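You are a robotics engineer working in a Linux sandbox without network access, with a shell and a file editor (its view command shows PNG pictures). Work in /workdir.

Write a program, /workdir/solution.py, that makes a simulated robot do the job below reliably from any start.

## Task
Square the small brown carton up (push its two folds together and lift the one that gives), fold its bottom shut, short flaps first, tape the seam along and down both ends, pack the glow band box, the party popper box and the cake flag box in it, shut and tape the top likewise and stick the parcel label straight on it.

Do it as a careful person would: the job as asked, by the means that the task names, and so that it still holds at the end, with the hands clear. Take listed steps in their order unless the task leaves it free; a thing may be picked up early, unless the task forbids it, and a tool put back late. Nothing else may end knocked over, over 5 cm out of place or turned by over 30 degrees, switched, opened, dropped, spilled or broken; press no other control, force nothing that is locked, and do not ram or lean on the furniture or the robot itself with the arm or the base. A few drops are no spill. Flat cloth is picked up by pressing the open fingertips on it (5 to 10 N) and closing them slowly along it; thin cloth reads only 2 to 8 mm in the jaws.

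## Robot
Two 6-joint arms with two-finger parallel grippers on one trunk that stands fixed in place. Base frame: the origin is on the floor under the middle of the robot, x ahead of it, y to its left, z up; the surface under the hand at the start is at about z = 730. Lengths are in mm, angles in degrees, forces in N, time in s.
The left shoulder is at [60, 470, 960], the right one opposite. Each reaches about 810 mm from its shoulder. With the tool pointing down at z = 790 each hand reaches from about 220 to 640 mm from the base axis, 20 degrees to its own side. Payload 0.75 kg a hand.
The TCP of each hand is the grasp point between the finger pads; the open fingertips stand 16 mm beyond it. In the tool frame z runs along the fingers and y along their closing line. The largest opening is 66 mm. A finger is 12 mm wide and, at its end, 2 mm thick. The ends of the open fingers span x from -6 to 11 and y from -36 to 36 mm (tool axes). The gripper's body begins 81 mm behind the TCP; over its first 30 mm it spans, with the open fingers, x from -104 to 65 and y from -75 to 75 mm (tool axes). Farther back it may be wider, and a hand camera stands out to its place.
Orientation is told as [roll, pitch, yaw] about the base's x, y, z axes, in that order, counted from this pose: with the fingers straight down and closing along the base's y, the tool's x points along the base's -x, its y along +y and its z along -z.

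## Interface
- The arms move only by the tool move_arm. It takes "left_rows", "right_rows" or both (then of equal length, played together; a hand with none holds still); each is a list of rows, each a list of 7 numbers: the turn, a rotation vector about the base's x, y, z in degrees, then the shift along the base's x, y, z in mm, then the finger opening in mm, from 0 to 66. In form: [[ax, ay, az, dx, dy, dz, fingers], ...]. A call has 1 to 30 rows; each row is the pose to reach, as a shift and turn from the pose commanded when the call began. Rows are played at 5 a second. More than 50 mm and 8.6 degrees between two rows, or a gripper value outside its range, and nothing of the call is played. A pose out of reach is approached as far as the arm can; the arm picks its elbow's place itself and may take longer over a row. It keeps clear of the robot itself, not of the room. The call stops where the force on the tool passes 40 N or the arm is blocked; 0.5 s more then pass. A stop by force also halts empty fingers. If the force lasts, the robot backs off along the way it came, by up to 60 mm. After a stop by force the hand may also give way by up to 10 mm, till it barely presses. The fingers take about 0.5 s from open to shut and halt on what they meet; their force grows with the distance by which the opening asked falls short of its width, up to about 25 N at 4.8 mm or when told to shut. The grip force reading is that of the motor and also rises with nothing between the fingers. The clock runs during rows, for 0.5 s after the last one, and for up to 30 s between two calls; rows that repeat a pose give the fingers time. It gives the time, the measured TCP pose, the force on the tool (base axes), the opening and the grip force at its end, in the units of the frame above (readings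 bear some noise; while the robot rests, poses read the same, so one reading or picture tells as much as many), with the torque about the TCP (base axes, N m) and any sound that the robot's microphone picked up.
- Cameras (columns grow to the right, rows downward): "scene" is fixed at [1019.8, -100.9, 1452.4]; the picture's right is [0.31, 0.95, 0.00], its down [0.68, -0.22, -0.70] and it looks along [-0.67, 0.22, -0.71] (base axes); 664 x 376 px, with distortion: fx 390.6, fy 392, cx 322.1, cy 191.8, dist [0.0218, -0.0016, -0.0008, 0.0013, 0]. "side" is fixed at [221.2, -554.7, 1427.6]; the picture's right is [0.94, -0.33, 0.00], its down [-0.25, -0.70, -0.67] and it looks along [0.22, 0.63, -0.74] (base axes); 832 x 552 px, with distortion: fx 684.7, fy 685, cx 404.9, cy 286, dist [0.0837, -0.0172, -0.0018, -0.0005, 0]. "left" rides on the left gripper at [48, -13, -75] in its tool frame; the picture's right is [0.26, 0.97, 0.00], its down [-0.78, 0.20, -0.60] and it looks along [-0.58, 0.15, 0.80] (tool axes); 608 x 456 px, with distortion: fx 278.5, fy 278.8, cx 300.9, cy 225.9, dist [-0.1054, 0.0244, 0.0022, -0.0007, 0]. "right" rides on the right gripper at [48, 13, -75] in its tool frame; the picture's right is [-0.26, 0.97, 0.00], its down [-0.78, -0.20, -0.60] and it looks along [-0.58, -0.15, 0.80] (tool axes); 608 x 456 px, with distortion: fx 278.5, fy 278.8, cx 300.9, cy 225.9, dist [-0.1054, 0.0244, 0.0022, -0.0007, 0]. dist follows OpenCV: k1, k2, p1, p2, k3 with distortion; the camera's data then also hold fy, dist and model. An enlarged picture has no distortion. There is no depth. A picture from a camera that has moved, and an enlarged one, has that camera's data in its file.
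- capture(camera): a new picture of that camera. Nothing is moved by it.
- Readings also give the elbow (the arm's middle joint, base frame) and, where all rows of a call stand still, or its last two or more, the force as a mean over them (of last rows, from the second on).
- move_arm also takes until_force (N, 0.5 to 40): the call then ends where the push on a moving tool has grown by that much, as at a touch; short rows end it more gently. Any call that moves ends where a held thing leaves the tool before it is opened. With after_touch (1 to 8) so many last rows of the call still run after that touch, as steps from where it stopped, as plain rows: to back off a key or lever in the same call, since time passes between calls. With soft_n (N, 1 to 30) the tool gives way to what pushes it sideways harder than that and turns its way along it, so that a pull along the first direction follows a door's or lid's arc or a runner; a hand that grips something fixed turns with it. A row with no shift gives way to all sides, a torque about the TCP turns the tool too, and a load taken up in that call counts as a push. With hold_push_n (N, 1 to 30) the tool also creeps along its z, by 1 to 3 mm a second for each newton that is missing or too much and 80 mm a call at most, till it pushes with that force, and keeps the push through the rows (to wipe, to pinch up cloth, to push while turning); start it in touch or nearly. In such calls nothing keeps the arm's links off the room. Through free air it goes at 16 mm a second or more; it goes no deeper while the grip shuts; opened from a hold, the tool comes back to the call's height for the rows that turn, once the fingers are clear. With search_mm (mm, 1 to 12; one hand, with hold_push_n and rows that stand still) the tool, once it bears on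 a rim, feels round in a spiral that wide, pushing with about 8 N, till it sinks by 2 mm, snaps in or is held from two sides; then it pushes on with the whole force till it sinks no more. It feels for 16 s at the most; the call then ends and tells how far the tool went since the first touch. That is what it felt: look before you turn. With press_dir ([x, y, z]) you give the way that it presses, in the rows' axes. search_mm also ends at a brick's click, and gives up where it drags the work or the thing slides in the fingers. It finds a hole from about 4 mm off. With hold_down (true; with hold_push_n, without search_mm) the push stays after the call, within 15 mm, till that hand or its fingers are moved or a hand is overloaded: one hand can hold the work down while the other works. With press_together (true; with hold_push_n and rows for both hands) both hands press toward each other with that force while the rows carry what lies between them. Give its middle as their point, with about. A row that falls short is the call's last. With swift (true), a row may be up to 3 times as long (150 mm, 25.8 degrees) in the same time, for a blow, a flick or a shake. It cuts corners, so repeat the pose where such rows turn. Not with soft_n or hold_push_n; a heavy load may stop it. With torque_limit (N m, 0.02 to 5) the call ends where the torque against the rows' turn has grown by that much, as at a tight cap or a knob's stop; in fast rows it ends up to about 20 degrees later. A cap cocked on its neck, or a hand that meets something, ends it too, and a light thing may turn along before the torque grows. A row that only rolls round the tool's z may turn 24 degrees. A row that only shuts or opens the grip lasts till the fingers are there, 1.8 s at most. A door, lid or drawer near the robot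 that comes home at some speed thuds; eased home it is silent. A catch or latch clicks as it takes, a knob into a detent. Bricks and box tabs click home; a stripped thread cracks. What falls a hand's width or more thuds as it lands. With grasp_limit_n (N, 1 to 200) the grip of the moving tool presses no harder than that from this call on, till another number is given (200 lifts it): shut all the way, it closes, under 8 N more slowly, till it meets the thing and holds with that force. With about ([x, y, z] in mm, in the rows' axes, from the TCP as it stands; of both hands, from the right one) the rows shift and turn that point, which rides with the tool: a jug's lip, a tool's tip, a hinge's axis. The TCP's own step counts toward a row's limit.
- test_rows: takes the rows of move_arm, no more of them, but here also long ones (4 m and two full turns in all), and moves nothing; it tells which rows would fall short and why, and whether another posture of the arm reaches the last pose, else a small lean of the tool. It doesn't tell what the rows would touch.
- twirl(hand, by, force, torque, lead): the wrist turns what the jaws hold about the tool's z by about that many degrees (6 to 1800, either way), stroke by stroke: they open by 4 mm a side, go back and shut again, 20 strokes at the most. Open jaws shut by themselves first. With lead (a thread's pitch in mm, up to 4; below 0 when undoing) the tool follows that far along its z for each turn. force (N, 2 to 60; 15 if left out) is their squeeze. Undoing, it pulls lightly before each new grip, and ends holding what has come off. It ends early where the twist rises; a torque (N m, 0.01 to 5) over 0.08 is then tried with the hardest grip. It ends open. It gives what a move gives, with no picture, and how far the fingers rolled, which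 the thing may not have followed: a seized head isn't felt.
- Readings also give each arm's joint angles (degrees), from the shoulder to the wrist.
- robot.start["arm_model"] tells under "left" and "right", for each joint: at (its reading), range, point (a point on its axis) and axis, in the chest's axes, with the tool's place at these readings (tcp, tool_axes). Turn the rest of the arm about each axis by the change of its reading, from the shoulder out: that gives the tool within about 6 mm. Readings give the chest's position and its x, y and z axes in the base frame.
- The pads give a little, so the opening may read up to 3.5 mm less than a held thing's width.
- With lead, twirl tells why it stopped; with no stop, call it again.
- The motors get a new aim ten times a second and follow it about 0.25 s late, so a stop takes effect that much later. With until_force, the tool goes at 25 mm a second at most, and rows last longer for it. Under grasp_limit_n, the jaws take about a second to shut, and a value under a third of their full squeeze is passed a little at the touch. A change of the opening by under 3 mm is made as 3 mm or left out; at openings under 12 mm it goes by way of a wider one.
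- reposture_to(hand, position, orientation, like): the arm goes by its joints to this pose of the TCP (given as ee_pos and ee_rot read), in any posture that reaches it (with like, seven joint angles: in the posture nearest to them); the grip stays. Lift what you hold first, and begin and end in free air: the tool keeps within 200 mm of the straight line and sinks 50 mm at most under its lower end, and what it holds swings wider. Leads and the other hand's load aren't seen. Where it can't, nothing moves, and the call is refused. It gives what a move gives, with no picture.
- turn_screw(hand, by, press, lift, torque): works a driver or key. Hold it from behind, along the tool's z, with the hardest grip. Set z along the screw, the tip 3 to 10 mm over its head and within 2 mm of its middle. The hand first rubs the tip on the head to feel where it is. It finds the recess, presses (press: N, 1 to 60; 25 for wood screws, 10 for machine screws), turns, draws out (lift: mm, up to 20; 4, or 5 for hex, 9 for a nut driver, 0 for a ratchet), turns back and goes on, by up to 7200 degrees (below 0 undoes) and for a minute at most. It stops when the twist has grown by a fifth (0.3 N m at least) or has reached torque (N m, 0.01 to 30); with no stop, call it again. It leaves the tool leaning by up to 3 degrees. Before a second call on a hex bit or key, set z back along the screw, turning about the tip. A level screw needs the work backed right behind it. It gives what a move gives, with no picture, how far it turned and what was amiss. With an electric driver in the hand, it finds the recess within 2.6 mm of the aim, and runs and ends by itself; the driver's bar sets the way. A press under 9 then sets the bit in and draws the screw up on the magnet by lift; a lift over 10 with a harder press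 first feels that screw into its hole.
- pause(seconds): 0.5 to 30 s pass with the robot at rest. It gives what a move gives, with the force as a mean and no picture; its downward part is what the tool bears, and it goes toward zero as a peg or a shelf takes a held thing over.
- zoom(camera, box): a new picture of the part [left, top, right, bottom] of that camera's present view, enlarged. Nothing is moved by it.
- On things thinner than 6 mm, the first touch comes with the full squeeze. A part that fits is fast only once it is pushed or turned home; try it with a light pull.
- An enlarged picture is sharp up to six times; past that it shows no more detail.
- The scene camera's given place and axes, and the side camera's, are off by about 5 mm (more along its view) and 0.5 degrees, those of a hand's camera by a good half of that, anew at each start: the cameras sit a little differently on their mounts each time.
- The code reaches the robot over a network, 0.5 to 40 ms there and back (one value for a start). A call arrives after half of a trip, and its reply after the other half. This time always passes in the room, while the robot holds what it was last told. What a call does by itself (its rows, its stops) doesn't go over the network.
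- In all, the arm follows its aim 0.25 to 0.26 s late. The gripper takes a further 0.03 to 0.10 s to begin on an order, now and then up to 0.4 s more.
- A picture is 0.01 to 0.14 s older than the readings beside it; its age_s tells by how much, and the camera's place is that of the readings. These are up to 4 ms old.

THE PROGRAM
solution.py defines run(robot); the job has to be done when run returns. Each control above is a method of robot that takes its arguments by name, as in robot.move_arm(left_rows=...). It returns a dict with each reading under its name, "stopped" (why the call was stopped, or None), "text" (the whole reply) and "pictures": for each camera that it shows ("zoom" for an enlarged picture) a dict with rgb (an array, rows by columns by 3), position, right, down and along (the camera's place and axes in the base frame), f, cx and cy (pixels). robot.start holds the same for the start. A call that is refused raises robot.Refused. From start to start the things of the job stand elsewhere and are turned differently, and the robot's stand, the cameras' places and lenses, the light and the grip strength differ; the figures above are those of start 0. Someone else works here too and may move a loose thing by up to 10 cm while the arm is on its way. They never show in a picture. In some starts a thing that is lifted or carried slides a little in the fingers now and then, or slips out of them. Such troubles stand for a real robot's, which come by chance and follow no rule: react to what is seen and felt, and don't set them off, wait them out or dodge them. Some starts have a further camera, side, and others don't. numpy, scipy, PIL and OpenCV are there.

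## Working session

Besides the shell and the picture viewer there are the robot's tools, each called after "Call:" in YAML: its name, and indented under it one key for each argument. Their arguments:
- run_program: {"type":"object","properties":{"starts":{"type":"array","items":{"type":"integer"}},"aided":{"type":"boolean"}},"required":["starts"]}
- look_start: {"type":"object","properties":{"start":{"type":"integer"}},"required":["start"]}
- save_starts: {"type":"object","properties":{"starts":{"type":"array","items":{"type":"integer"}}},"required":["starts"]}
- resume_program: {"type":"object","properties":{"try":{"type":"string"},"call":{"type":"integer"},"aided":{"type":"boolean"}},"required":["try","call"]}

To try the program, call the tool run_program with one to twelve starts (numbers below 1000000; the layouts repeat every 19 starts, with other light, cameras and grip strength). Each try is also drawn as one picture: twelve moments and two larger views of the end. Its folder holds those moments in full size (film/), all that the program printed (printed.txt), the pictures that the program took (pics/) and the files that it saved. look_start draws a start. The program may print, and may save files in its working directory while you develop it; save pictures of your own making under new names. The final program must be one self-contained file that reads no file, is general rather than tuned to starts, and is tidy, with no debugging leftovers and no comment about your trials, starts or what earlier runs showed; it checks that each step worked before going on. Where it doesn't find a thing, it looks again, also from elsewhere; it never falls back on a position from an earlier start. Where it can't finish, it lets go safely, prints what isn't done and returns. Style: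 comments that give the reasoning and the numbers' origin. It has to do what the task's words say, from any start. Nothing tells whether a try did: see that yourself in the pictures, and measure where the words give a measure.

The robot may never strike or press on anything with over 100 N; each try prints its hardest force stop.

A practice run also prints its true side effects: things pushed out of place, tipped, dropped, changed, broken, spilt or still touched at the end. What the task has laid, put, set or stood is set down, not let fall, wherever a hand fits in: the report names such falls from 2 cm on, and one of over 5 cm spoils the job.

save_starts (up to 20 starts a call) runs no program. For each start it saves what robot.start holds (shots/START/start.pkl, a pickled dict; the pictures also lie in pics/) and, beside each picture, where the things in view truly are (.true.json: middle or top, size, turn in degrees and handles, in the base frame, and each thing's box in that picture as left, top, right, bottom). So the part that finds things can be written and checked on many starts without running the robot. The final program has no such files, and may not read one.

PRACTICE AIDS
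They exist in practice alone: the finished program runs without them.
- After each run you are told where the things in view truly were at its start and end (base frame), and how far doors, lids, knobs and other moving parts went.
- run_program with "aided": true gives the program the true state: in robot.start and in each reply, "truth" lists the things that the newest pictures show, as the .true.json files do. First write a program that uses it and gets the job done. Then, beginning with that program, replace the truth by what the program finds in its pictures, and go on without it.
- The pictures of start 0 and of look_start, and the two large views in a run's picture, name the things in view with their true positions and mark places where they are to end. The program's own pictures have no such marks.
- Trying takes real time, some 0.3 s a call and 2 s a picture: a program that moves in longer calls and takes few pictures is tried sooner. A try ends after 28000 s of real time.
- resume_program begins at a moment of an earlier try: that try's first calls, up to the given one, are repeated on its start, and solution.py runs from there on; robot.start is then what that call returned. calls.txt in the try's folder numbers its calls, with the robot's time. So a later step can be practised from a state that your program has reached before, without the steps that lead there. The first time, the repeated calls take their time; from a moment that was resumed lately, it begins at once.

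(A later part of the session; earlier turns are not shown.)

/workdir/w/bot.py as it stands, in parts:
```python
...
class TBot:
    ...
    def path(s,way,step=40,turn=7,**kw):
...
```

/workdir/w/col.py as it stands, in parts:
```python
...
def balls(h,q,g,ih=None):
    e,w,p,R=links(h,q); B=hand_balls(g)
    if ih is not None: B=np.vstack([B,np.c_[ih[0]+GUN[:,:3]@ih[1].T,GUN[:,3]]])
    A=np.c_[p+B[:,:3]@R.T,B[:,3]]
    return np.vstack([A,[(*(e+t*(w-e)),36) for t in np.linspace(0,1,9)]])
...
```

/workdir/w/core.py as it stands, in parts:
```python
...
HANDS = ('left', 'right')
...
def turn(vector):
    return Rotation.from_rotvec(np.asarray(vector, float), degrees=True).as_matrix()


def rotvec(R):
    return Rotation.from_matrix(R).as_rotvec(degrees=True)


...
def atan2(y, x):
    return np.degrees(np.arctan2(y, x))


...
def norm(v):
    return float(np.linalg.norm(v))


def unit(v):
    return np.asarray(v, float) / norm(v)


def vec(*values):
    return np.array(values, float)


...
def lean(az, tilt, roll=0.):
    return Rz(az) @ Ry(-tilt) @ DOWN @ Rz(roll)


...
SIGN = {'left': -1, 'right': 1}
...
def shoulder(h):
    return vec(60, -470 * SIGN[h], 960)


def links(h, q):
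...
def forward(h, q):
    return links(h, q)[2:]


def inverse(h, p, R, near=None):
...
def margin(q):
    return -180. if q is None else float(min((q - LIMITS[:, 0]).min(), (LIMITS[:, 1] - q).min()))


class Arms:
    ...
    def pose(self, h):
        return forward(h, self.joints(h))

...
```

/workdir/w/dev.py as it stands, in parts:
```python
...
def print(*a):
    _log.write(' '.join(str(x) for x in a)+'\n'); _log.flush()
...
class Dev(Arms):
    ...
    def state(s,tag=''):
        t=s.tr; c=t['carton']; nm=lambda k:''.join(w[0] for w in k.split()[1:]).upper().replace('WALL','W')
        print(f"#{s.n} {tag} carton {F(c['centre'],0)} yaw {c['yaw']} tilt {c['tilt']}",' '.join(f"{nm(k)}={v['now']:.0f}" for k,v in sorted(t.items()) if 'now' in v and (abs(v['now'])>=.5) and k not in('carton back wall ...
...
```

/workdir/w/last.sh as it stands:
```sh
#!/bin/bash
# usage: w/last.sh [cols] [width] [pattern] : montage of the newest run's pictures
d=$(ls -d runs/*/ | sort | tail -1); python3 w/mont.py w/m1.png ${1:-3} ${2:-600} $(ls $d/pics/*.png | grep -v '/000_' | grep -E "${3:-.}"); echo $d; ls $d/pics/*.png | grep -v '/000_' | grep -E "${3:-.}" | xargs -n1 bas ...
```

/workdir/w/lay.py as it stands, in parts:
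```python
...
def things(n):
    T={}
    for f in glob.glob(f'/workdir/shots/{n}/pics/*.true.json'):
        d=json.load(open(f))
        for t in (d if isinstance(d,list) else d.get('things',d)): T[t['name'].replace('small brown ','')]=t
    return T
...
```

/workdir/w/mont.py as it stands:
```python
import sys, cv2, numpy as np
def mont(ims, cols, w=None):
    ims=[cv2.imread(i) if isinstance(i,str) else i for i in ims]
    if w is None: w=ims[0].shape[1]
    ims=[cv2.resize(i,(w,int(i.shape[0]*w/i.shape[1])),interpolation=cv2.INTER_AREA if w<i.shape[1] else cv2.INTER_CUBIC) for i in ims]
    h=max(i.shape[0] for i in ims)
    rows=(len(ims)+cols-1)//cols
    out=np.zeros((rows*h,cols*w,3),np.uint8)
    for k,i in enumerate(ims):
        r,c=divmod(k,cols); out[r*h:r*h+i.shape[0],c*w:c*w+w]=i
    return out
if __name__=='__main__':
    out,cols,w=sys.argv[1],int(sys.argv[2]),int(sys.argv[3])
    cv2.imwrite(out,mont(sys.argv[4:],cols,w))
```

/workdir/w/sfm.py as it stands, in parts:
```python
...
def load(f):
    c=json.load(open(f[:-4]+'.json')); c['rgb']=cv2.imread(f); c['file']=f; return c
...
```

Call:
resume_program:
  try: "073_start0"
  call: 554
  aided: true

```text
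start 0: the program ran to its end; ended at 918 s after 33 calls; force stops 0; side effects: none; picture: runs/074_start0/film.png
truly, at the start (base frame, mm): small brown carton middle [415.0, 80.0, 732.0], turned -111.0 degrees; glow band box middle [407.0, -246.0, 757.0], turned -5.0 degrees; small brown carton inside top [373.0, 96.0, 808.0], turned -111.0 degrees; party popper box middle [438.0, 362.0, 760.0], turned -93.0 degrees; cake flag box middle [353.0, 366.0, 755.0], turned -93.0 degrees; parcel label middle [553.0, 355.0, 814.0], turned -93.0 degrees; small brown carton back wall middle [361.0, -60.0, 741.0], turned to 178.0 degrees (shut 90.0, open 0.0); small brown carton right wall middle [348.0, -93.0, 734.0], turned to 2.0 degrees (shut 90.0, open 0.0); small brown carton back bottom flap middle [278.0, -28.0, 741.0], turned to 0.0 degrees (shut 90.0, open 0.0); small brown carton back top flap middle [444.0, -92.0, 741.0], turned to 0.0 degrees (shut 90.0, open 0.0); small brown carton right bottom flap middle [269.0, -62.0, 734.0], turned to -0.0 degrees (shut 90.0, open 0.0); small brown carton right top flap middle [427.0, -124.0, 734.0], turned to -0.0 degrees (shut 90.0, open 0.0); order board middle [478.0, 360.0, 734.0], turned -93.0 degrees; label feeder middle [579.0, 354.0, 776.0], turned -93.0 degrees; yellow birthday t-shirt middle [400.0, 619.0, 758.0], its own corners (two of the hem, then the upper outer ends) [[337.0, 637.0, 732.0], [366.0, 550.0, 732.0], [396.0, 523.0, 731.0], [356.0, 701.0, 731.0]], the middle of its top edge [500.0, 598.0, 732.0], 20% lying open; small brown carton front bottom flap middle [332.0, 112.0, 732.0], turned to 0.0 degrees (shut 90.0, open 0.0)
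truly, at the end (base frame, mm): small brown carton middle [433.0, -6.0, 782.0], turned -99.0 degrees; parcel label middle [374.0, -3.0, 835.0], turned 172.0 degrees; small brown carton left top flap middle [369.0, 75.0, 829.0], turned to 90.0 degrees (shut 90.0, open 0.0); small brown carton left wall middle [373.0, 113.0, 782.0], turned to 87.5 degrees (shut 90.0, open 0.0); small brown carton right top flap middle [344.0, -70.0, 829.0], turned to 90.0 degrees (shut 90.0, open 0.0); small brown carton front top flap middle [395.0, 0.0, 833.0], turned to 90.3 degrees (shut 90.0, open 0.0); small brown carton right wall middle [340.0, -108.0, 782.0], turned to 87.5 degrees (shut 90.0, open 0.0); small brown carton back top flap middle [318.0, 5.0, 833.0], turned to 90.3 degrees (shut 90.0, open 0.0); small brown carton back wall middle [280.0, 11.0, 782.0], turned to 92.5 degrees (shut 90.0, open 0.0); small brown carton front bottom flap middle [395.0, 0.0, 732.0], turned to 90.0 degrees (shut 90.0, open 0.0); order board middle [478.0, 359.0, 734.0], turned -93.0 degrees; label feeder middle [579.0, 354.0, 776.0], turned -93.0 degrees; tape gun board middle [459.0, -340.0, 734.0], turned -95.0 degrees; red tape gun middle [459.0, -367.0, 768.0], turned -6.0 degrees; carton leaflet middle [789.0, -13.0, 863.0], turned -90.0 degrees
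truly, parts that move: small brown carton back wall turns from 90 (shut) to 0 (open) degrees: 178 at the start, 92.5 to 178 on the way, 92.5 at the end; small brown carton right wall turns from 90 (shut) to 0 (open) degrees: 2 at the start, 2 to 87.5 on the way, 87.5 at the end; small brown carton back bottom flap turns from 90 (shut) to 0 (open) degrees: 0 at the start, 0 to 90 on the way, 90 at the end; small brown carton back top flap turns from 90 (shut) to 0 (open) degrees: 0 at the start, 0 to 90.3 on the way, 90.3 at the end; small brown carton right bottom flap turns from 90 (shut) to 0 (open) degrees: -0 at the start, -0 to -0 on the way, -0 at the end; small brown carton right top flap turns from 90 (shut) to 0 (open) degrees: -0 at the start, -0 to 90 on the way, 90 at the end; small brown carton front bottom flap turns from 90 (shut) to 0 (open) degrees: 0 at the start, 0 to 90 on the way, 90 at the end; small brown carton left wall turns from 90 (shut) to 0 (open) degrees: 87.5 at the start, 87.5 to 87.5 on the way, 87.5 at the end
```

```bash
cd /workdir; cat runs/074_start0/log.txt | cut -c1-200; w/last.sh 4 450 'zoom|left'
```

```text
over [-5.6, 17.9, 898.0] 172.0 34 [870.0, 927.0]
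#557 over l p=[387,50,930] e=[0.9,2.2,0.9] er=0.4 F=[-7,4,2] w=0.0 q345=[-87,-58,-38]
60 [-9.8, 16.5, 869.0] 171.0 33 [841.0, 897.0]
#561 60 l p=[386,45,900] e=[-0.3,-0,0.5] er=0.5 F=[2,-1,4] w=0.0 q345=[-85,-59,-43]
45 [-11.9, 15.8, 860.0] 171.0 29 [835.0, 885.0]
#563 45 l p=[385,46,887] e=[-0.9,0.3,2.6] er=0.5 F=[-4,4,3] w=0.0 q345=[-84,-59,-44]
35 [-8.7, 17.4, 854.0] 172.0 22 [834.0, 873.0]
#565 35 l p=[387,51,876] e=[0.3,1,1.4] er=0.4 F=[0,-2,4] w=0.0 q345=[-83,-59,-47]
22 [-6.5, 18.1, 847.0] 172.0 13 [835.0, 860.0]
#567 22 l p=[388,55,863] e=[0.6,0.3,1.3] er=0.4 F=[1,-2,3] w=0.0 q345=[-82,-60,-49]
10 [-5.6, 17.9, 842.0] 171.0 2 [835.0, 850.0]
#569 10 l p=[389,57,852] e=[1,-0,2.7] er=0.4 F=[-9,4,4] w=0.0 q345=[-82,-61,-50]
4 [-5.4, 18.9, 840.0] 172.0 0 [835.0, 846.0]
#571 4 l p=[390,57,849] e=[1.8,-1.4,5.3] er=0.6 F=[-4,2,5] w=0.0 q345=[-81,-61,-51]
press [-5.4, 18.9, 840.0] 172.0 0 [835.0, 846.0]
#574 press l p=[390,57,849] e=[2.2,-1.2,5.1] er=0.7 F=[-3,1,4] w=0.0 q345=[-81,-61,-51]
press2 [-5.4, 18.9, 840.0] 172.0 0 [835.0, 846.0]
#576 press2 l p=[390,57,848] e=[2.4,-1.1,4.9] er=0.7 F=[-3,0,5] w=0.0 q345=[-81,-61,-51]
open [-5.4, 18.9, 839.0] 172.0 0 [834.0, 844.0]
#578 open l p=[389,58,851] e=[0.9,0,3.6] er=0.4 F=[6,-6,-3] w=9.5 q345=[-81,-61,-51]
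out [-5.4, 18.9, 835.0] 172.0 0 [834.0, 835.0]
#580 out l p=[389,69,850] e=[-0.7,-0.8,3] er=0.6 F=[6,-6,-4] w=9.5 q345=[-83,-62,-51]
out [-5.4, 18.9, 835.0] 172.0 0 [834.0, 835.0]
#582 out l p=[392,91,848] e=[0.2,0.9,0.9] er=0.3 F=[6,-5,-5] w=9.8 q345=[-84,-63,-53]
end [-4.3, 19.8, 835.0] 172.0 0 [834.0, 835.0]
#586 end l p=[399,147,888] e=[-0.6,2.9,-1.7] er=0.6 F=[4,-3,-5] w=10.0 q345=[-92,-68,-48]
end [-4.3, 19.8, 835.0] 172.0 0 [834.0, 835.0]
#587 end l p=[399,147,888] e=[-0.6,2.9,-1.7] er=0.6 F=[4,-3,-5] w=10.0 q345=[-92,-68,-48]
runs/074_start0/
633_zoom.png 634_zoom.png 636_zoom.png 640_zoom.png 642_zoom.png 644_zoom.png 646_zoom.png 648_zoom.png 650_zoom.png 653_zoom.png 655_zoom.png 658_zoom.png 660_zoom.png 662_zoom.png 666_zoom.png 667_zoom.png 
```

View /workdir/w/m1.png

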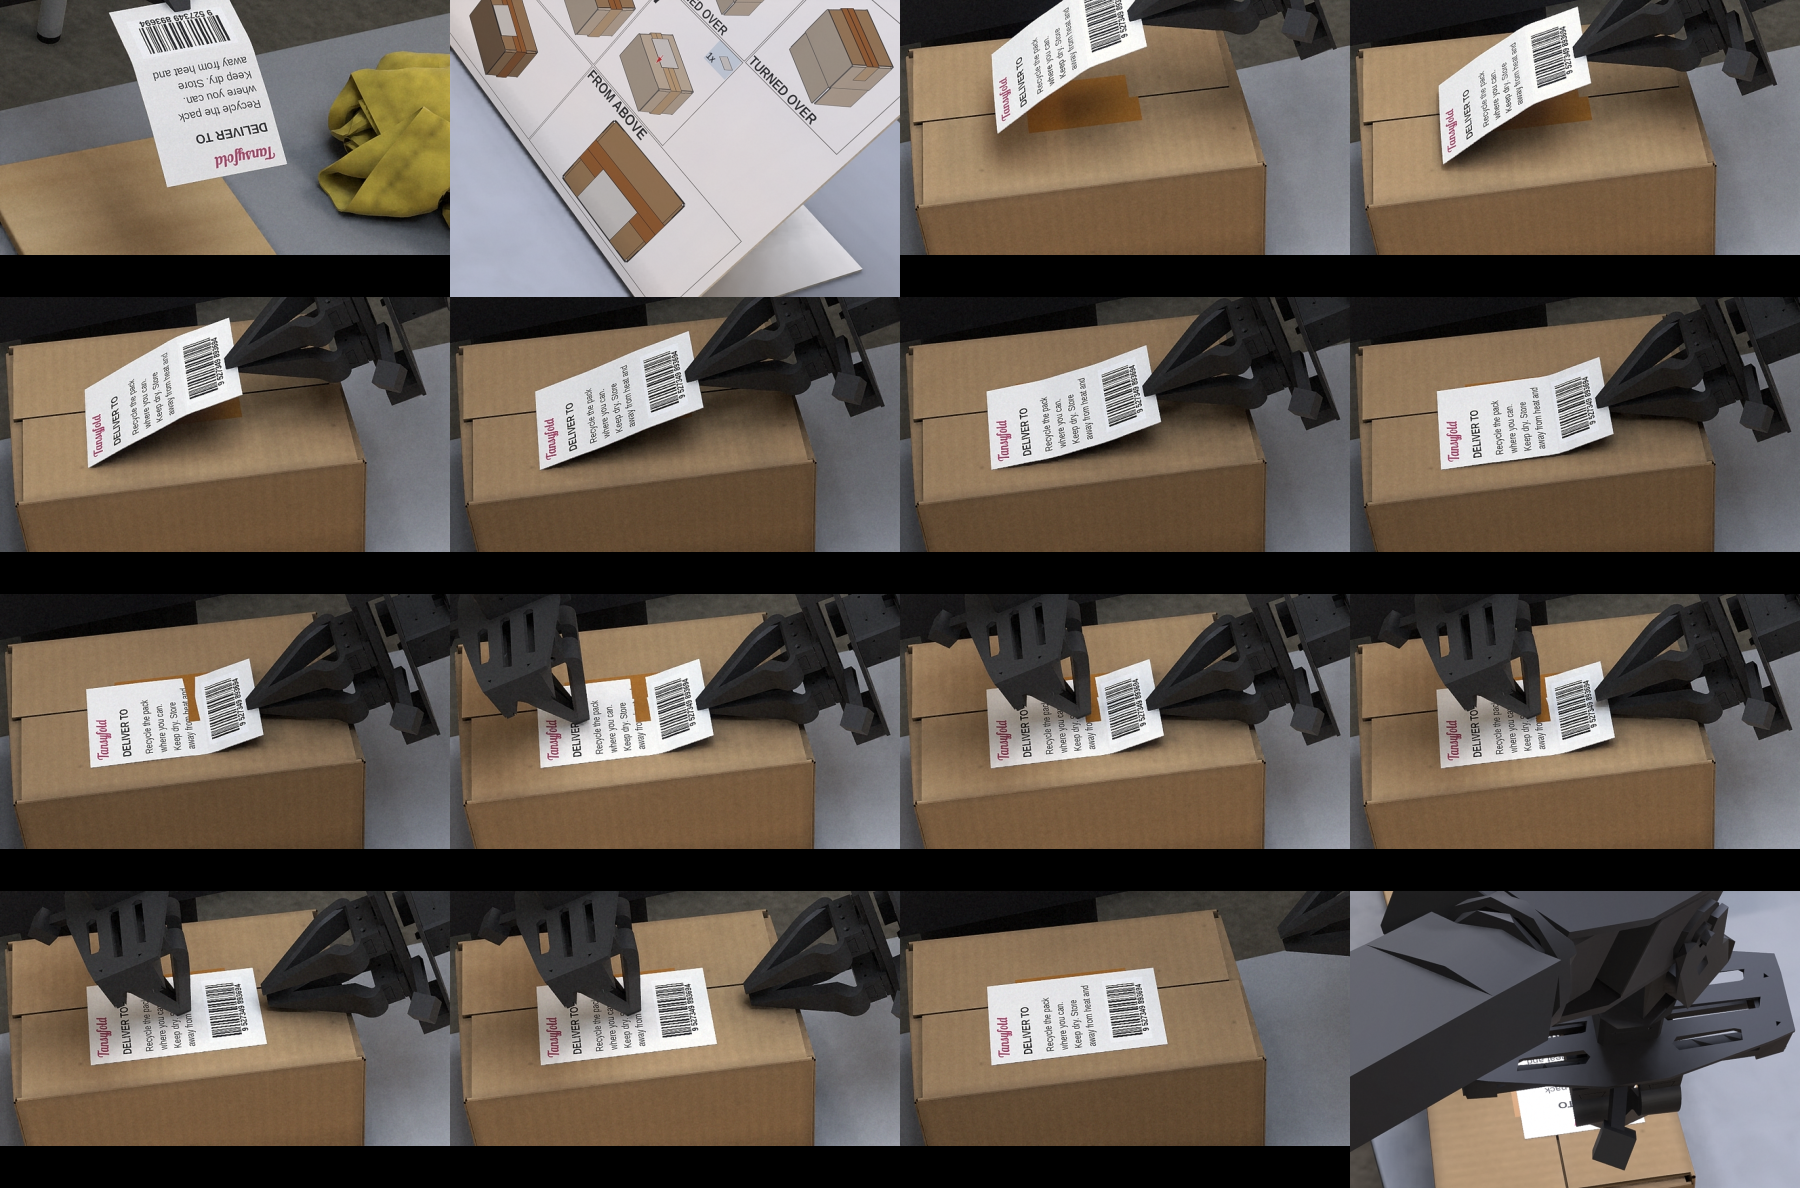

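```bash
cd /workdir
cat w/sfm.py; python3 - <<'E'
import pickle,numpy as np,sys
sys.path.insert(0,'w'); import lay
for n in range(19):
    s=pickle.load(open(f'shots/{n}/start.pkl','rb')); t=lay.things(n); P=s['pictures']
    print(n,t['carton']['centre'],s['chest position'],np.round(s['left_ee_pos']),np.round(s['right_ee_pos']),'side' in P,np.round(P['scene']['position']),P['scene']['rgb'].shape[:2],round(P['scene']['f']),P['left']['rgb'].shape[:2],round(P['left']['f']),round(P['right']['f']))
print({k:v for k,v in P['left'].items() if k!='rgb'}); print(s.keys())
E
```

```text
exec(open('w/base.py').read())
import glob
from scipy.optimize import least_squares
from scipy.sparse import lil_matrix, csr_matrix
import scipy.sparse as sp
from scipy.sparse.linalg import spsolve
def load(f):
    c=json.load(open(f[:-4]+'.json')); c['rgb']=cv2.imread(f); c['file']=f; return c
def camR(c):
    U,_,V=np.linalg.svd(np.column_stack([c['right'],c['down'],c['along']])); return U@V
def norm_pts(c,uv):
    K=np.array([[c['f'],0,c['cx']],[0,c.get('fy',c['f']),c['cy']],[0,0,1]])
    return cv2.undistortPointsIter(np.asarray(uv,float).reshape(-1,1,2),K,np.array(c.get('dist',[0]*5),float),None,None,(3,30,1e-9)).reshape(-1,2) if hasattr(cv2,'undistortPointsIter') else cv2.undistortPoints(np.asarray(uv,float).reshape(-1,1,2),K,np.array(c.get('dist',[0]*5),float)).reshape(-1,2)
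def run_sfm(d):
    cams=[load(f) for f in sorted(glob.glob(d+'/pics/*.png'))]
    sift=cv2.SIFT_create(2500,contrastThreshold=0.015)
    for c in cams:
        g=cv2.cvtColor(c['rgb'],cv2.COLOR_BGR2GRAY); m=None
        c['hand']='left' in c['file'] or 'right' in c['file']
        dark=cv2.morphologyEx((cv2.blur(g,(3,3))<62).astype(np.uint8),cv2.MORPH_OPEN,np.ones((11,11)))
        m=(1-cv2.dilate(dark,np.ones((13,13))))*255
        kp,de=sift.detectAndCompute(g,m.astype(np.uint8)); c['x']=norm_pts(c,[k.pt for k in kp]); de=np.sqrt(de/de.sum(1,keepdims=True)); c['de']=de.astype(np.float32)
        c['R']=camR(c); c['p']=np.array(c['position'],float)
    par={}
    def find(a):
        while par.setdefault(a,a)!=a: par[a]=par[par[a]]; a=par[a]
        return a
    for i,a in enumerate(cams):
        for j in range(i):
            b=cams[j]
            D=2-2*a['de']@b['de'].T; k=D.argmin(1); d1=D[np.arange(len(k)),k]; back=D.argmin(0); D[np.arange(len(k)),k]=9; d2=D.min(1)
            ok=np.nonzero((d1<0.62*d2)&(back[k]==np.arange(len(k))))[0]
            if len(ok)<15: continue
            E,inl=cv2.findEssentialMat(a['x'][ok],b['x'][k[ok]],np.eye(3),cv2.RANSAC,0.999,1.0/280)
            if inl is None or inl.sum()<14: continue
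            for u in ok[inl.ravel()>0]: par[find((i,u))]=find((j,k[u]))
    tr={}
    for a in list(par): tr.setdefault(find(a),[]).append(a)
    tr=[t for t in tr.values() if len(t)>=3 and len({i for i,_ in t})==len(t)]
    print(len(tr),'tracks')
    obs=np.array([(n,i,*cams[i]['x'][u]) for n,t in enumerate(tr) for i,u in t]); pi=obs[:,0].astype(int); ci=obs[:,1].astype(int); x=obs[:,2:]
    R=np.array([c['R'] for c in cams]); p=np.array([c['p'] for c in cams]); f=np.array([min(c['f'],500) for c in cams])[ci]
    R_0,p_0=R.copy(),p.copy()
    def tri():
        d=np.einsum('nij,nj->ni',R[ci],np.c_[x,np.ones(len(x))]); d/=np.linalg.norm(d,axis=1,keepdims=True)
        A=np.eye(3)-d[:,:,None]*d[:,None,:]; AA=np.zeros((len(tr),3,3)); bb=np.zeros((len(tr),3)); dm=np.zeros((len(tr),3)); pm=np.zeros((len(tr),3)); n=np.bincount(pi)[:,None]
        np.add.at(AA,pi,A); np.add.at(bb,pi,np.einsum('nij,nj->ni',A,p[ci])); np.add.at(dm,pi,d); np.add.at(pm,pi,p[ci])
        far=pm/n+dm/n*2500
        return np.linalg.solve(AA+1e-3*np.eye(3),(bb+1e-3*far)[:,:,None])[:,:,0]
    X=tri(); nc=len(cams)
    sw=np.array([[1/np.radians(4)]*3+[1/10.]*3 if c['hand'] else [1/np.radians(.4)]*3+[1/4.]*3 for c in cams])
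    for it,sc in enumerate([40,30,20,20,10,10,5,5,3,3,2,2,1,1,1,1,1,1,1,1,1,1]):
        if it in (3,6,9): X=tri()
        Y=np.einsum('nji,nj->ni',R[ci],X[pi]-p[ci]); z=Y[:,2]; good=z>50; z=np.where(good,z,1e3)
        r=(Y[:,:2]/z[:,None]-x)*f[:,None]; e=np.linalg.norm(r,axis=1); w=good/(1+(e/sc)**2)**.5/max(.5,sc/2)
        Jp=np.zeros((len(x),2,3)); Jp[:,0,0]=Jp[:,1,1]=1/z; Jp[:,:,2]=-Y[:,:2]/z[:,None]**2; Jp*=(f*w)[:,None,None]
        JX=np.einsum('nij,nkj->nik',Jp,R[ci]); Jr=np.cross(JX,(X[pi]-p[ci])[:,None,:]); Jc=np.concatenate([Jr,-JX],2)
        rows=np.arange(2*len(x)).reshape(-1,2,1)
        A=sp.csr_matrix((Jc.ravel(),(np.broadcast_to(rows,Jc.shape).ravel(),np.broadcast_to((ci*6)[:,None,None]+np.arange(6),Jc.shape).ravel())),(2*len(x),6*nc))
        B=sp.csr_matrix((JX.ravel(),(np.broadcast_to(rows,JX.shape).ravel(),np.broadcast_to((pi*3)[:,None,None]+np.arange(3),JX.shape).ravel())),(2*len(x),3*len(tr)))
        rr=(r*w[:,None]).ravel()
        V=np.zeros((len(tr),3,3)); np.add.at(V,pi,np.einsum('nij,nik->njk',JX,JX)); V+=np.eye(3)*(1e-3*np.trace(V,axis1=1,axis2=2)[:,None,None]*(it<8)+1e-6)
        Vi=sp.bsr_matrix((np.linalg.inv(V),np.arange(len(tr)),np.arange(len(tr)+1))).tocsr()
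        Wm=A.T@B; pr=np.c_[Rot.from_matrix(R@R_0.transpose(0,2,1)).as_rotvec(),p-p_0].ravel()
        S=(A.T@A-Wm@Vi@Wm.T).toarray()+np.diag(sw.ravel()**2); g=A.T@rr-Wm@(Vi@(B.T@rr))+sw.ravel()**2*pr
        dc=-np.linalg.solve(S,g); dX=-Vi@(B.T@rr+Wm.T@dc); dc=dc.reshape(-1,6)
        R=Rot.from_rotvec(dc[:,:3]).as_matrix()@R; p=p+dc[:,3:]; X=X+dX.reshape(-1,3)
    print('median err',np.median(e),(e<1.5).mean())
    out={c['file'].split('/')[-1]:dict(R=R[i],p=p[i],R0=R_0[i],p0=p_0[i],n=int(((ci==i)&(e<1.5)).sum())) for i,c in enumerate(cams)}
    pickle.dump((out,X,np.bincount(pi,e<1.5)),open(d+'/sfm.pkl','wb')); return out
if __name__=='__main__':
    out=run_sfm(sys.argv[1])
    for k,o in out.items(): print(k,o['n'],F(rv(o['R']@o['R0'].T)),F(o['p']-o['p0']))
0 [415.0, 80.0, 732.0] [-0.1, 0.0, 959.9] [ 420.  431. 1001.] [348. -60. 991.] True [1020. -101. 1452.] (376, 664) 391 (456, 608) 278 278
1 [430.0, 105.0, 732.0] [0.0, 0.1, 959.9] [ 405.  374. 1060.] [ 290.  -10. 1066.] True [ -91.  970. 1476.] (376, 664) 508 (456, 608) 278 278
2 [414.0, 100.0, 732.0] [0.1, -0.1, 959.9] [ 364.  323. 1053.] [288. -34. 995.] True [ 486. 1008. 1666.] (376, 664) 508 (456, 608) 278 278
3 [395.0, 62.0, 732.0] [0.1, 0.0, 960.2] [ 334.  291. 1053.] [349. -56. 995.] True [-401. -563. 2159.] (376, 664) 508 (456, 608) 278 278
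4 [342.0, 74.0, 732.0] [-0.0, 0.3, 959.8] [ 332.  324. 1055.] [ 290.    5. 1038.] True [ 288. -618. 1371.] (376, 664) 423 (456, 608) 278 278
5 [317.0, 84.0, 732.0] [0.0, -0.2, 959.9] [ 398.  335. 1081.] [354.   2. 974.] True [  88.  769. 1342.] (376, 664) 508 (456, 608) 278 278
6 [344.0, 94.0, 732.0] [0.0, -0.2, 960.1] [ 396.  375. 1068.] [ 290.  -14. 1054.] True [ 225. -623. 1565.] (376, 664) 473 (456, 608) 278 278
7 [380.0, 105.0, 732.0] [0.0, 0.2, 959.9] [ 315.  317. 1008.] [289.  12. 949.] True [ 268. -561. 1406.] (376, 664) 430 (456, 608) 278 278
8 [380.0, 105.0, 732.0] [0.1, 0.0, 959.8] [ 428.  360. 1047.] [ 289.  -30. 1068.] True [-141.  488. 1431.] (376, 664) 486 (456, 608) 278 278
9 [394.0, 90.0, 732.0] [-0.2, 0.1, 960.0] [ 354.  326. 1031.] [ 289.  -15. 1035.] True [-132.  572. 1855.] (376, 664) 508 (456, 608) 278 278
10 [347.0, 59.0, 732.0] [-0.1, 0.2, 960.1] [ 324.  264. 1070.] [289.   1. 997.] True [ -93. -227. 1552.] (376, 664) 421 (456, 608) 278 278
11 [395.0, 79.0, 732.0] [-0.1, 0.2, 960.0] [ 397.  260. 1018.] [ 286.  -48. 1043.] True [ 229. -639. 1476.] (376, 664) 430 (456, 608) 278 278
12 [398.0, 81.0, 732.0] [0.1, 0.0, 960.0] [ 349.  310. 1008.] [289.  10. 978.] True [ 216. -580. 1384.] (376, 664) 426 (456, 608) 278 278
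13 [369.0, 97.0, 732.0] [-0.0, -0.1, 959.8] [ 405.  400. 1006.] [350. -54. 982.] True [ 837.  538. 1560.] (376, 664) 414 (456, 608) 278 278
14 [367.0, 78.0, 732.0] [-0.0, -0.0, 959.9] [ 342.  288. 1023.] [353. -24. 970.] True [ 326. 1122. 1520.] (376, 664) 508 (456, 608) 278 278
15 [408.0, 101.0, 732.0] [-0.1, -0.0, 960.1] [ 452.  375. 1048.] [ 289.  -17. 1020.] True [  44.  649. 1904.] (376, 664) 508 (456, 608) 278 278
16 [379.0, 49.0, 732.0] [-0.1, 0.1, 960.0] [ 430.  351. 1030.] [ 286.  -50. 1028.] True [ 235. 1071. 1467.] (376, 664) 508 (456, 608) 278 278
17 [315.0, 88.0, 732.0] [-0.2, 0.0, 959.7] [ 361.  416. 1000.] [ 290.  -11. 1044.] True [ 166. 1404. 1748.] (376, 664) 508 (456, 608) 278 278
18 [449.0, 129.0, 732.0] [0.0, -0.0, 960.0] [ 456.  391. 1036.] [289.  -7. 988.] True [ 422. -465. 1592.] (376, 664) 336 (456, 608) 278 278
{'position': array([ 407.8,  378.4, 1111.5]), 'right': array([-0.2527,  0.9675,  0.0029]), 'down': array([0.7828, 0.2028, 0.5883]), 'along': array([ 0.5686,  0.151 , -0.8087]), 'f': 278.5, 'cx': 300.9, 'cy': 225.9, 'fy': 278.8, 'dist': array([-0.1054,  0.0244,  0.0022, -0.0007,  0.    ]), 'model': 'radial', 'age_s': 0.037}
dict_keys(['stopped', 'text', 'clock', 'left_ee_pos', 'left_ee_rot', 'left_contact_force', 'left_moment', 'left_width', 'left_gripper_force', 'left_joint angles', 'left_elbow', 'right_ee_pos', 'right_ee_rot', 'right_contact_force', 'right_moment', 'right_width', 'right_gripper_force', 'right_joint angles', 'right_elbow', 'chest position', 'chest axes', 'pictures', 'arm_model'])
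```

```bash
cd /workdir && python3 w/mont.py w/m1.png 6 300 shots/{0,1,2,3,4,5,6,7,8,9,10,11}/pics/000_{left,right}.png
```

```text
(no output)
```

View /workdir/w/m1.png

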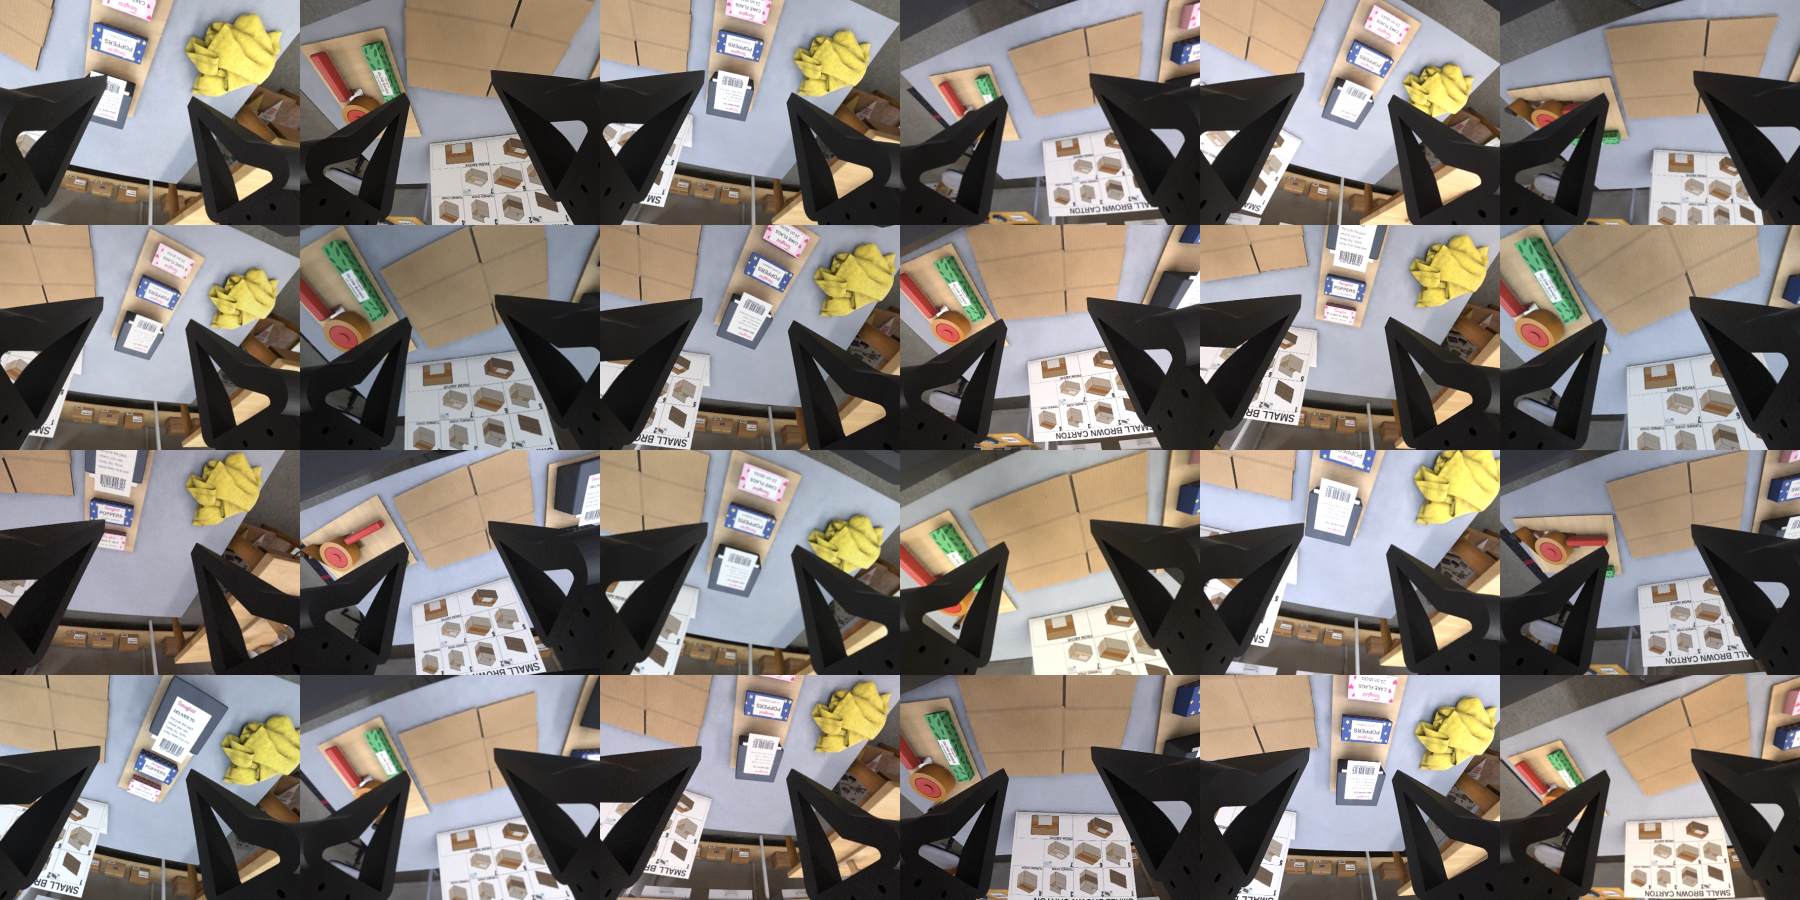

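```bash
cd /workdir && cat > /tmp/f.py <<'E'
import pickle,numpy as np,cv2
rows=[]
for h in('left','right'):
  for side in(0,1):
    row=[]
    for n in range(0,12):
        s=pickle.load(open(f'shots/{n}/start.pkl','rb')); im=s['pictures'][h]['rgb']
        cx,cy={('left',0):(205,150),('left',1):(385,200),('right',0):(215,195),('right',1):(395,150)}[h,side]
        c=cv2.resize(im[cy-25:cy+25,cx-25:cx+25],None,fx=3,fy=3,interpolation=cv2.INTER_CUBIC); cv2.line(c,(75,0),(75,150),(255,0,0)); cv2.line(c,(0,75),(150,75),(255,0,0)); row.append(c)
    rows.append(np.hstack(row))
cv2.imwrite('w/m1.png',np.vstack(rows)[...,::-1])
exec(open('w/core.py').read())
for n in range(6):
    s=pickle.load(open(f'shots/{n}/start.pkl','rb')); A=Arms(type('R',(),dict(start=s)))
    for h in HANDS:
        p,R=A.pose(h); c=s['pictures'][h]; print(n,h,np.round(R.T@(c['position']-p),1),np.round(R.T@c['along'],3),np.round(R.T@c['right'],3),c['f'],c['cx'],c['cy'],c['dist'])
E
python3 /tmp/f.py
```

```text
0 left [ 48.9 -12.9 -74.3] [-0.578  0.154  0.802] [ 0.257  0.966 -0.   ] 278.5 300.9 225.9 [-0.1054  0.0244  0.0022 -0.0007  0.    ]
0 right [ 47.6  12.9 -75. ] [-0.577 -0.152  0.802] [-0.254  0.967  0.   ] 278.5 300.9 225.9 [-0.1054  0.0244  0.0022 -0.0007  0.    ]
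1 left [ 49.  -12.7 -74.5] [-0.576  0.151  0.803] [0.255 0.967 0.001] 278.5 300.9 225.9 [-0.1054  0.0244  0.0022 -0.0007  0.    ]
1 right [ 47.7  12.8 -74.6] [-0.575 -0.154  0.803] [-0.257  0.966  0.001] 278.5 300.9 225.9 [-0.1054  0.0244  0.0022 -0.0007  0.    ]
2 left [ 48.5 -12.9 -74.7] [-0.577  0.154  0.802] [ 0.257  0.966 -0.001] 278.5 300.9 225.9 [-0.1054  0.0244  0.0022 -0.0007  0.    ]
2 right [ 47.9  13.  -74.5] [-0.577 -0.152  0.803] [-0.255  0.967 -0.   ] 278.5 300.9 225.9 [-0.1054  0.0244  0.0022 -0.0007  0.    ]
3 left [ 48.8 -12.8 -74.7] [-0.576  0.152  0.803] [ 0.254  0.967 -0.001] 278.5 300.9 225.9 [-0.1054  0.0244  0.0022 -0.0007  0.    ]
3 right [ 47.7  12.7 -74.4] [-0.576 -0.153  0.803] [-0.258  0.966 -0.001] 278.5 300.9 225.9 [-0.1054  0.0244  0.0022 -0.0007  0.    ]
4 left [ 48.9 -12.5 -74.5] [-0.578  0.153  0.801] [ 0.256  0.967 -0.001] 278.5 300.9 225.9 [-0.1054  0.0244  0.0022 -0.0007  0.    ]
4 right [ 48.   12.7 -75. ] [-0.577 -0.153  0.802] [-0.257  0.966 -0.001] 278.5 300.9 225.9 [-0.1054  0.0244  0.0022 -0.0007  0.    ]
5 left [ 48.8 -12.8 -74.3] [-0.577  0.152  0.803] [0.256 0.967 0.001] 278.5 300.9 225.9 [-0.1054  0.0244  0.0022 -0.0007  0.    ]
5 right [ 48.   13.1 -74.7] [-0.577 -0.154  0.802] [-0.256  0.967  0.001] 278.5 300.9 225.9 [-0.1054  0.0244  0.0022 -0.0007  0.    ]
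```

View /workdir/w/m1.png

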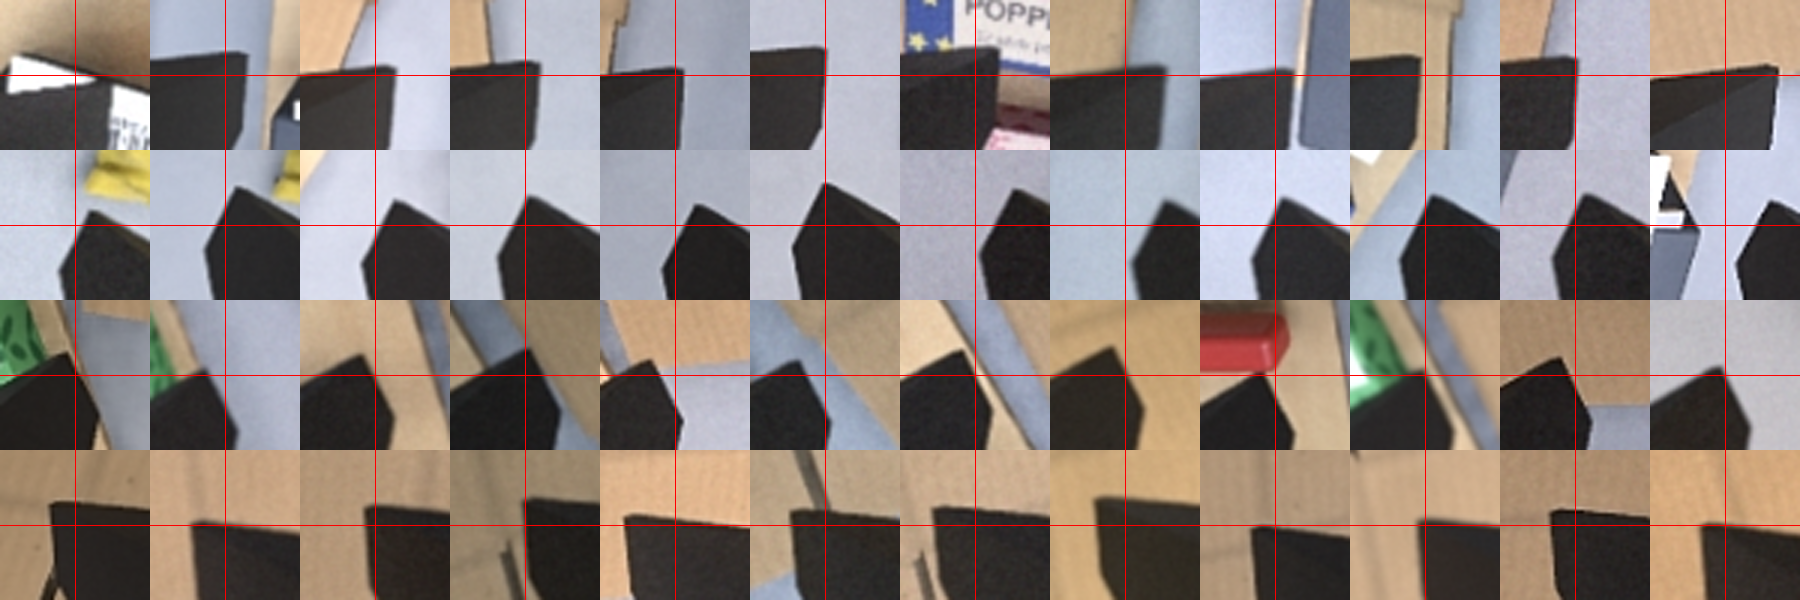

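```bash
cd /workdir && cat > w/design.py <<'E'
import sys; sys.path.insert(0,'/workdir/w'); import lay
exec(open('/workdir/w/core.py').read()); exec(open('/workdir/w/col.py').read())
print([(lay.things(n).get('carton leaflet') or {}).get('centre') for n in range(19)], next(lay.things(n)['carton leaflet'] for n in range(19) if 'carton leaflet' in lay.things(n)))
def mount(h):
    s=SIGN[h]; al=unit(vec(-.577,-.153*s,.802)); r=vec(-.256*s,.967,0); r=unit(r-al*(al@r)); return vec(48.3,12.8*s,-74.6),np.column_stack([r,np.cross(al,r),al])
def cam(h,q,x):
    p,R=forward(h,q+x[:6]); m,M=mount(h); return p+R@(m+x[6:9]),R@turn(x[9:12])@M
def J(h,q):
    p,R=cam(h,q,np.zeros(12)); return np.array([np.r_[(p1-p),rotvec(R1@R.T)]/.01 for p1,R1 in(cam(h,q,d) for d in np.eye(12)*.01)]).T,p
rng=np.random.default_rng(int(sys.argv[1])); C=[]
while len(C)<500:
    p=rng.uniform([230,100,900],[520,560,1100]); T=[vec(750,0,850),vec(700,50,800),vec(450,350,760),vec(500,100,740)][rng.integers(4)]+rng.normal(0,30,3); d=T-p
    if norm(d)<230: continue
    R=lean(atan2(d[1],d[0]),atan2(np.hypot(d[0],d[1]),-d[2])+5,rng.uniform(-80,80)); q=inverse('left',p,R)
    if margin(q)<10 or abs(q[4])<20 or abs(q[3])>95 or abs(q[5])>130 or norm(links('left',q)[1]-shoulder('left'))>555: continue
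    B=balls('left',q,66)
    if (B[:,1]-B[:,3]).min()<45 or (B[:,2]-B[:,3]).min()<870 or (B[:,0]+B[:,3]).max()>570: continue
    C.append(q)
prior=np.r_[np.tile(np.r_[.4,.4,.5,2,1.2,1.5,[1.7]*3,[.2]*3],2),[100]*3,[10]*3,.2]
def info(q):
    I=np.zeros((31,31))
    for k,h in enumerate(HANDS):
        j,p=J(h,q); A=np.zeros((6,31)); A[:,12*k:12*k+12]=j; A[:3,24:27]=np.eye(3); A[3:,27:30]=np.eye(3); d=p-vec(500,0,800); A[:3,27:30]=np.radians(np.cross(np.eye(3),d)).T; A[:3,30]=d
        A/=np.r_[[1.2]*3,[.12]*3][:,None]; I+=A.T@A
    return I
W=[inverse('left',vec(*p),lean(a,t)) for p,a,t in(((355,110,800),-90,20),((355,110,900),-90,56),((430,350,780),-90,0),((355,0,850),-90,30),((350,200,740),-90,20))]
G=np.vstack([np.array([(forward('left',q+d)[0]-forward('left',q)[0])/.01 for d in np.eye(6)*.01]).T for q in W]); Q=np.zeros((31,31)); Q[:6,:6]=G.T@G/len(W)
Is=[info(q) for q in C]; cost=lambda I:np.sqrt(np.trace(Q@np.linalg.inv(I)))
for K in(6,8,12):
    S=list(rng.choice(len(C),K,replace=False))
    for _ in range(3):
        for i in range(K):
            I=np.diag(1/prior**2)+sum(Is[j] for k,j in enumerate(S) if k!=i); S[i]=min((j for j in range(len(C)) if j not in S[:i]+S[i+1:]),key=lambda j:cost(I+Is[j]))
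    print(K,round(cost(I+Is[S[-1]]),2))
    for j in sorted(S,key=lambda j:C[j][0]):
        p,R=forward('left',C[j]); print('  ',np.round(C[j]).astype(int).tolist(),np.round(p),round(atan2(R[1,2],R[0,2])),round(np.degrees(np.arccos(-R[2,2]))))
E
python3 w/design.py 0
```

```text
Traceback (most recent call last):
  File "/workdir/w/design.py", line 3, in <module>
    print([(lay.things(n).get('carton leaflet') or {}).get('centre') for n in range(19)], next(lay.things(n)['carton leaflet'] for n in range(19) if 'carton leaflet' in lay.things(n)))
                                                                                          ~~~~^^^^^^^^^^^^^^^^^^^^^^^^^^^^^^^^^^^^^^^^^^^^^^^^^^^^^^^^^^^^^^^^^^^^^^^^^^^^^^^^^^^^^^^^^
StopIteration
```

```bash
cd /workdir && sed -i '3d' w/design.py && python3 w/design.py 0; python3 - <<'E'
import pickle
d=pickle.load(open('runs/074_start0/state.pkl','rb')); print(d['hist'][max(d['hist'])]['tr'].get('carton leaflet'))
E
```

```text
6 0.94
   [-71, -34, 155, 68, 105, -63] [ 248.  466. 1051.] -43 80
   [-36, -73, 160, 49, 66, -126] [ 236.  428. 1005.] -22 55
   [32, 23, 64, 12, 81, -111] [ 472.  161. 1035.] -77 16
   [47, 24, 59, -10, 83, 91] [ 435.  110. 1056.] -12 17
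   [87, -15, 127, -73, 62, 126] [ 244.  151. 1072.] -19 66
   [90, -19, 143, -89, 63, 41] [ 238.  189. 1039.] -22 74
8 0.81
   [-61, -49, 164, 75, 97, -54] [ 248.  414. 1038.] -41 79
   [-40, 22, 106, 78, 95, -88] [ 464.  558. 1012.] -61 83
   [-36, -73, 160, 49, 66, -126] [ 236.  428. 1005.] -22 55
   [32, 23, 64, 12, 81, -111] [ 472.  161. 1035.] -77 16
   [47, 24, 59, -10, 83, 91] [ 435.  110. 1056.] -12 17
   [53, 26, 71, -31, 105, 99] [ 391.  202. 1012.] 72 37
   [86, -51, 157, -82, 55, 114] [ 236.  285. 1058.] -29 74
   [90, -19, 143, -89, 63, 41] [ 238.  189. 1039.] -22 74
12 0.67
   [-78, -48, 165, 60, 86, -90] [240. 485. 977.] -23 62
   [-71, -34, 155, 68, 105, -63] [ 248.  466. 1051.] -43 80
   [-64, -9, 162, 63, 84, 125] [253. 462. 938.] -47 73
   [-40, 22, 106, 78, 95, -88] [ 464.  558. 1012.] -61 83
   [5, -69, 154, 58, 36, -124] [ 258.  354. 1099.] -36 76
   [32, 23, 64, 12, 81, -111] [ 472.  161. 1035.] -77 16
   [39, 35, 64, -22, 102, 53] [455. 242. 954.] 93 30
   [47, 24, 59, -10, 83, 91] [ 435.  110. 1056.] -12 17
   [53, 26, 71, -31, 105, 99] [ 391.  202. 1012.] 72 37
   [86, -51, 157, -82, 55, 114] [ 236.  285. 1058.] -29 74
   [87, -15, 127, -73, 62, 126] [ 244.  151. 1072.] -19 66
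   [90, -19, 143, -89, 63, 41] [ 238.  189. 1039.] -22 74
{'name': 'carton leaflet', 'centre': [789.0, -13.0, 863.0], 'size': [420.0, 193.0, 265.0], 'yaw': -90.0, 'tilt': 0, 'foot_top_z': [730.0, 995.0]}
```

```bash
cd /workdir && sed -i 's/if margin(q)<10 or/if margin(q)<10 or q[1]<-30 or not -15<q[0]<75 or/; s/for K in(6,8,12)/for K in(8,12)/' w/design.py && python3 w/design.py 0 && python3 w/design.py 1 | head -9
```

```text
8 0.97
   [-12, -18, 144, 89, 54, -42] [ 386.  375. 1017.] -48 69
   [-12, -13, 135, 91, 60, -125] [ 418.  368. 1051.] -52 75
   [-11, -25, 115, 22, 78, -130] [ 337.  449. 1074.] -50 25
   [43, 39, 64, -22, 106, 98] [425. 226. 925.] 100 37
   [59, 16, 72, -39, 106, 126] [ 365.  202. 1093.] 54 41
   [68, -15, 130, -89, 41, 41] [ 328.  160. 1071.] -24 71
   [74, -8, 100, -33, 72, -4] [ 264.  138. 1093.] -12 36
   [74, -8, 105, -35, 67, 59] [ 263.  136. 1070.] -14 37
12 0.79
   [-13, -9, 126, 76, 57, -33] [ 447.  396. 1045.] -50 64
   [-12, -18, 144, 89, 54, -42] [ 386.  375. 1017.] -48 69
   [-12, -13, 135, 91, 60, -125] [ 418.  368. 1051.] -52 75
   [-11, -25, 115, 22, 78, -130] [ 337.  449. 1074.] -50 25
   [32, 23, 64, 12, 81, -111] [ 472.  161. 1035.] -77 16
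   [43, 39, 64, -22, 106, 98] [425. 226. 925.] 100 37
   [47, 24, 59, -10, 83, 91] [ 435.  110. 1056.] -12 17
   [68, -15, 130, -89, 41, 41] [ 328.  160. 1071.] -24 71
   [73, -10, 132, -87, 45, 61] [ 307.  154. 1024.] -22 66
   [73, 3, 89, -37, 102, 110] [ 270.  190. 1089.] 39 39
   [74, -8, 100, -33, 72, -4] [ 264.  138. 1093.] -12 36
   [75, -12, 119, -42, 83, 116] [ 258.  249. 1033.] 23 42
8 0.96
   [-15, 2, 103, 67, 68, -127] [ 504.  411. 1094.] -57 64
   [-15, -7, 116, 75, 64, -24] [ 464.  395. 1090.] -55 68
   [-14, -28, 149, 92, 53, -106] [ 367.  385. 1040.] -42 73
   [35, 35, 67, 15, 70, -128] [477. 115. 919.] -93 17
   [53, 31, 87, -42, 90, 126] [407. 228. 916.] 64 49
   [66, -11, 115, -59, 50, 119] [ 339.  159. 1087.] -15 57
   [67, -24, 147, -78, 31, 35] [274. 220. 982.] -30 56
   [72, 0, 93, -32, 83, 45] [ 278.  149. 1075.] 11 32
```

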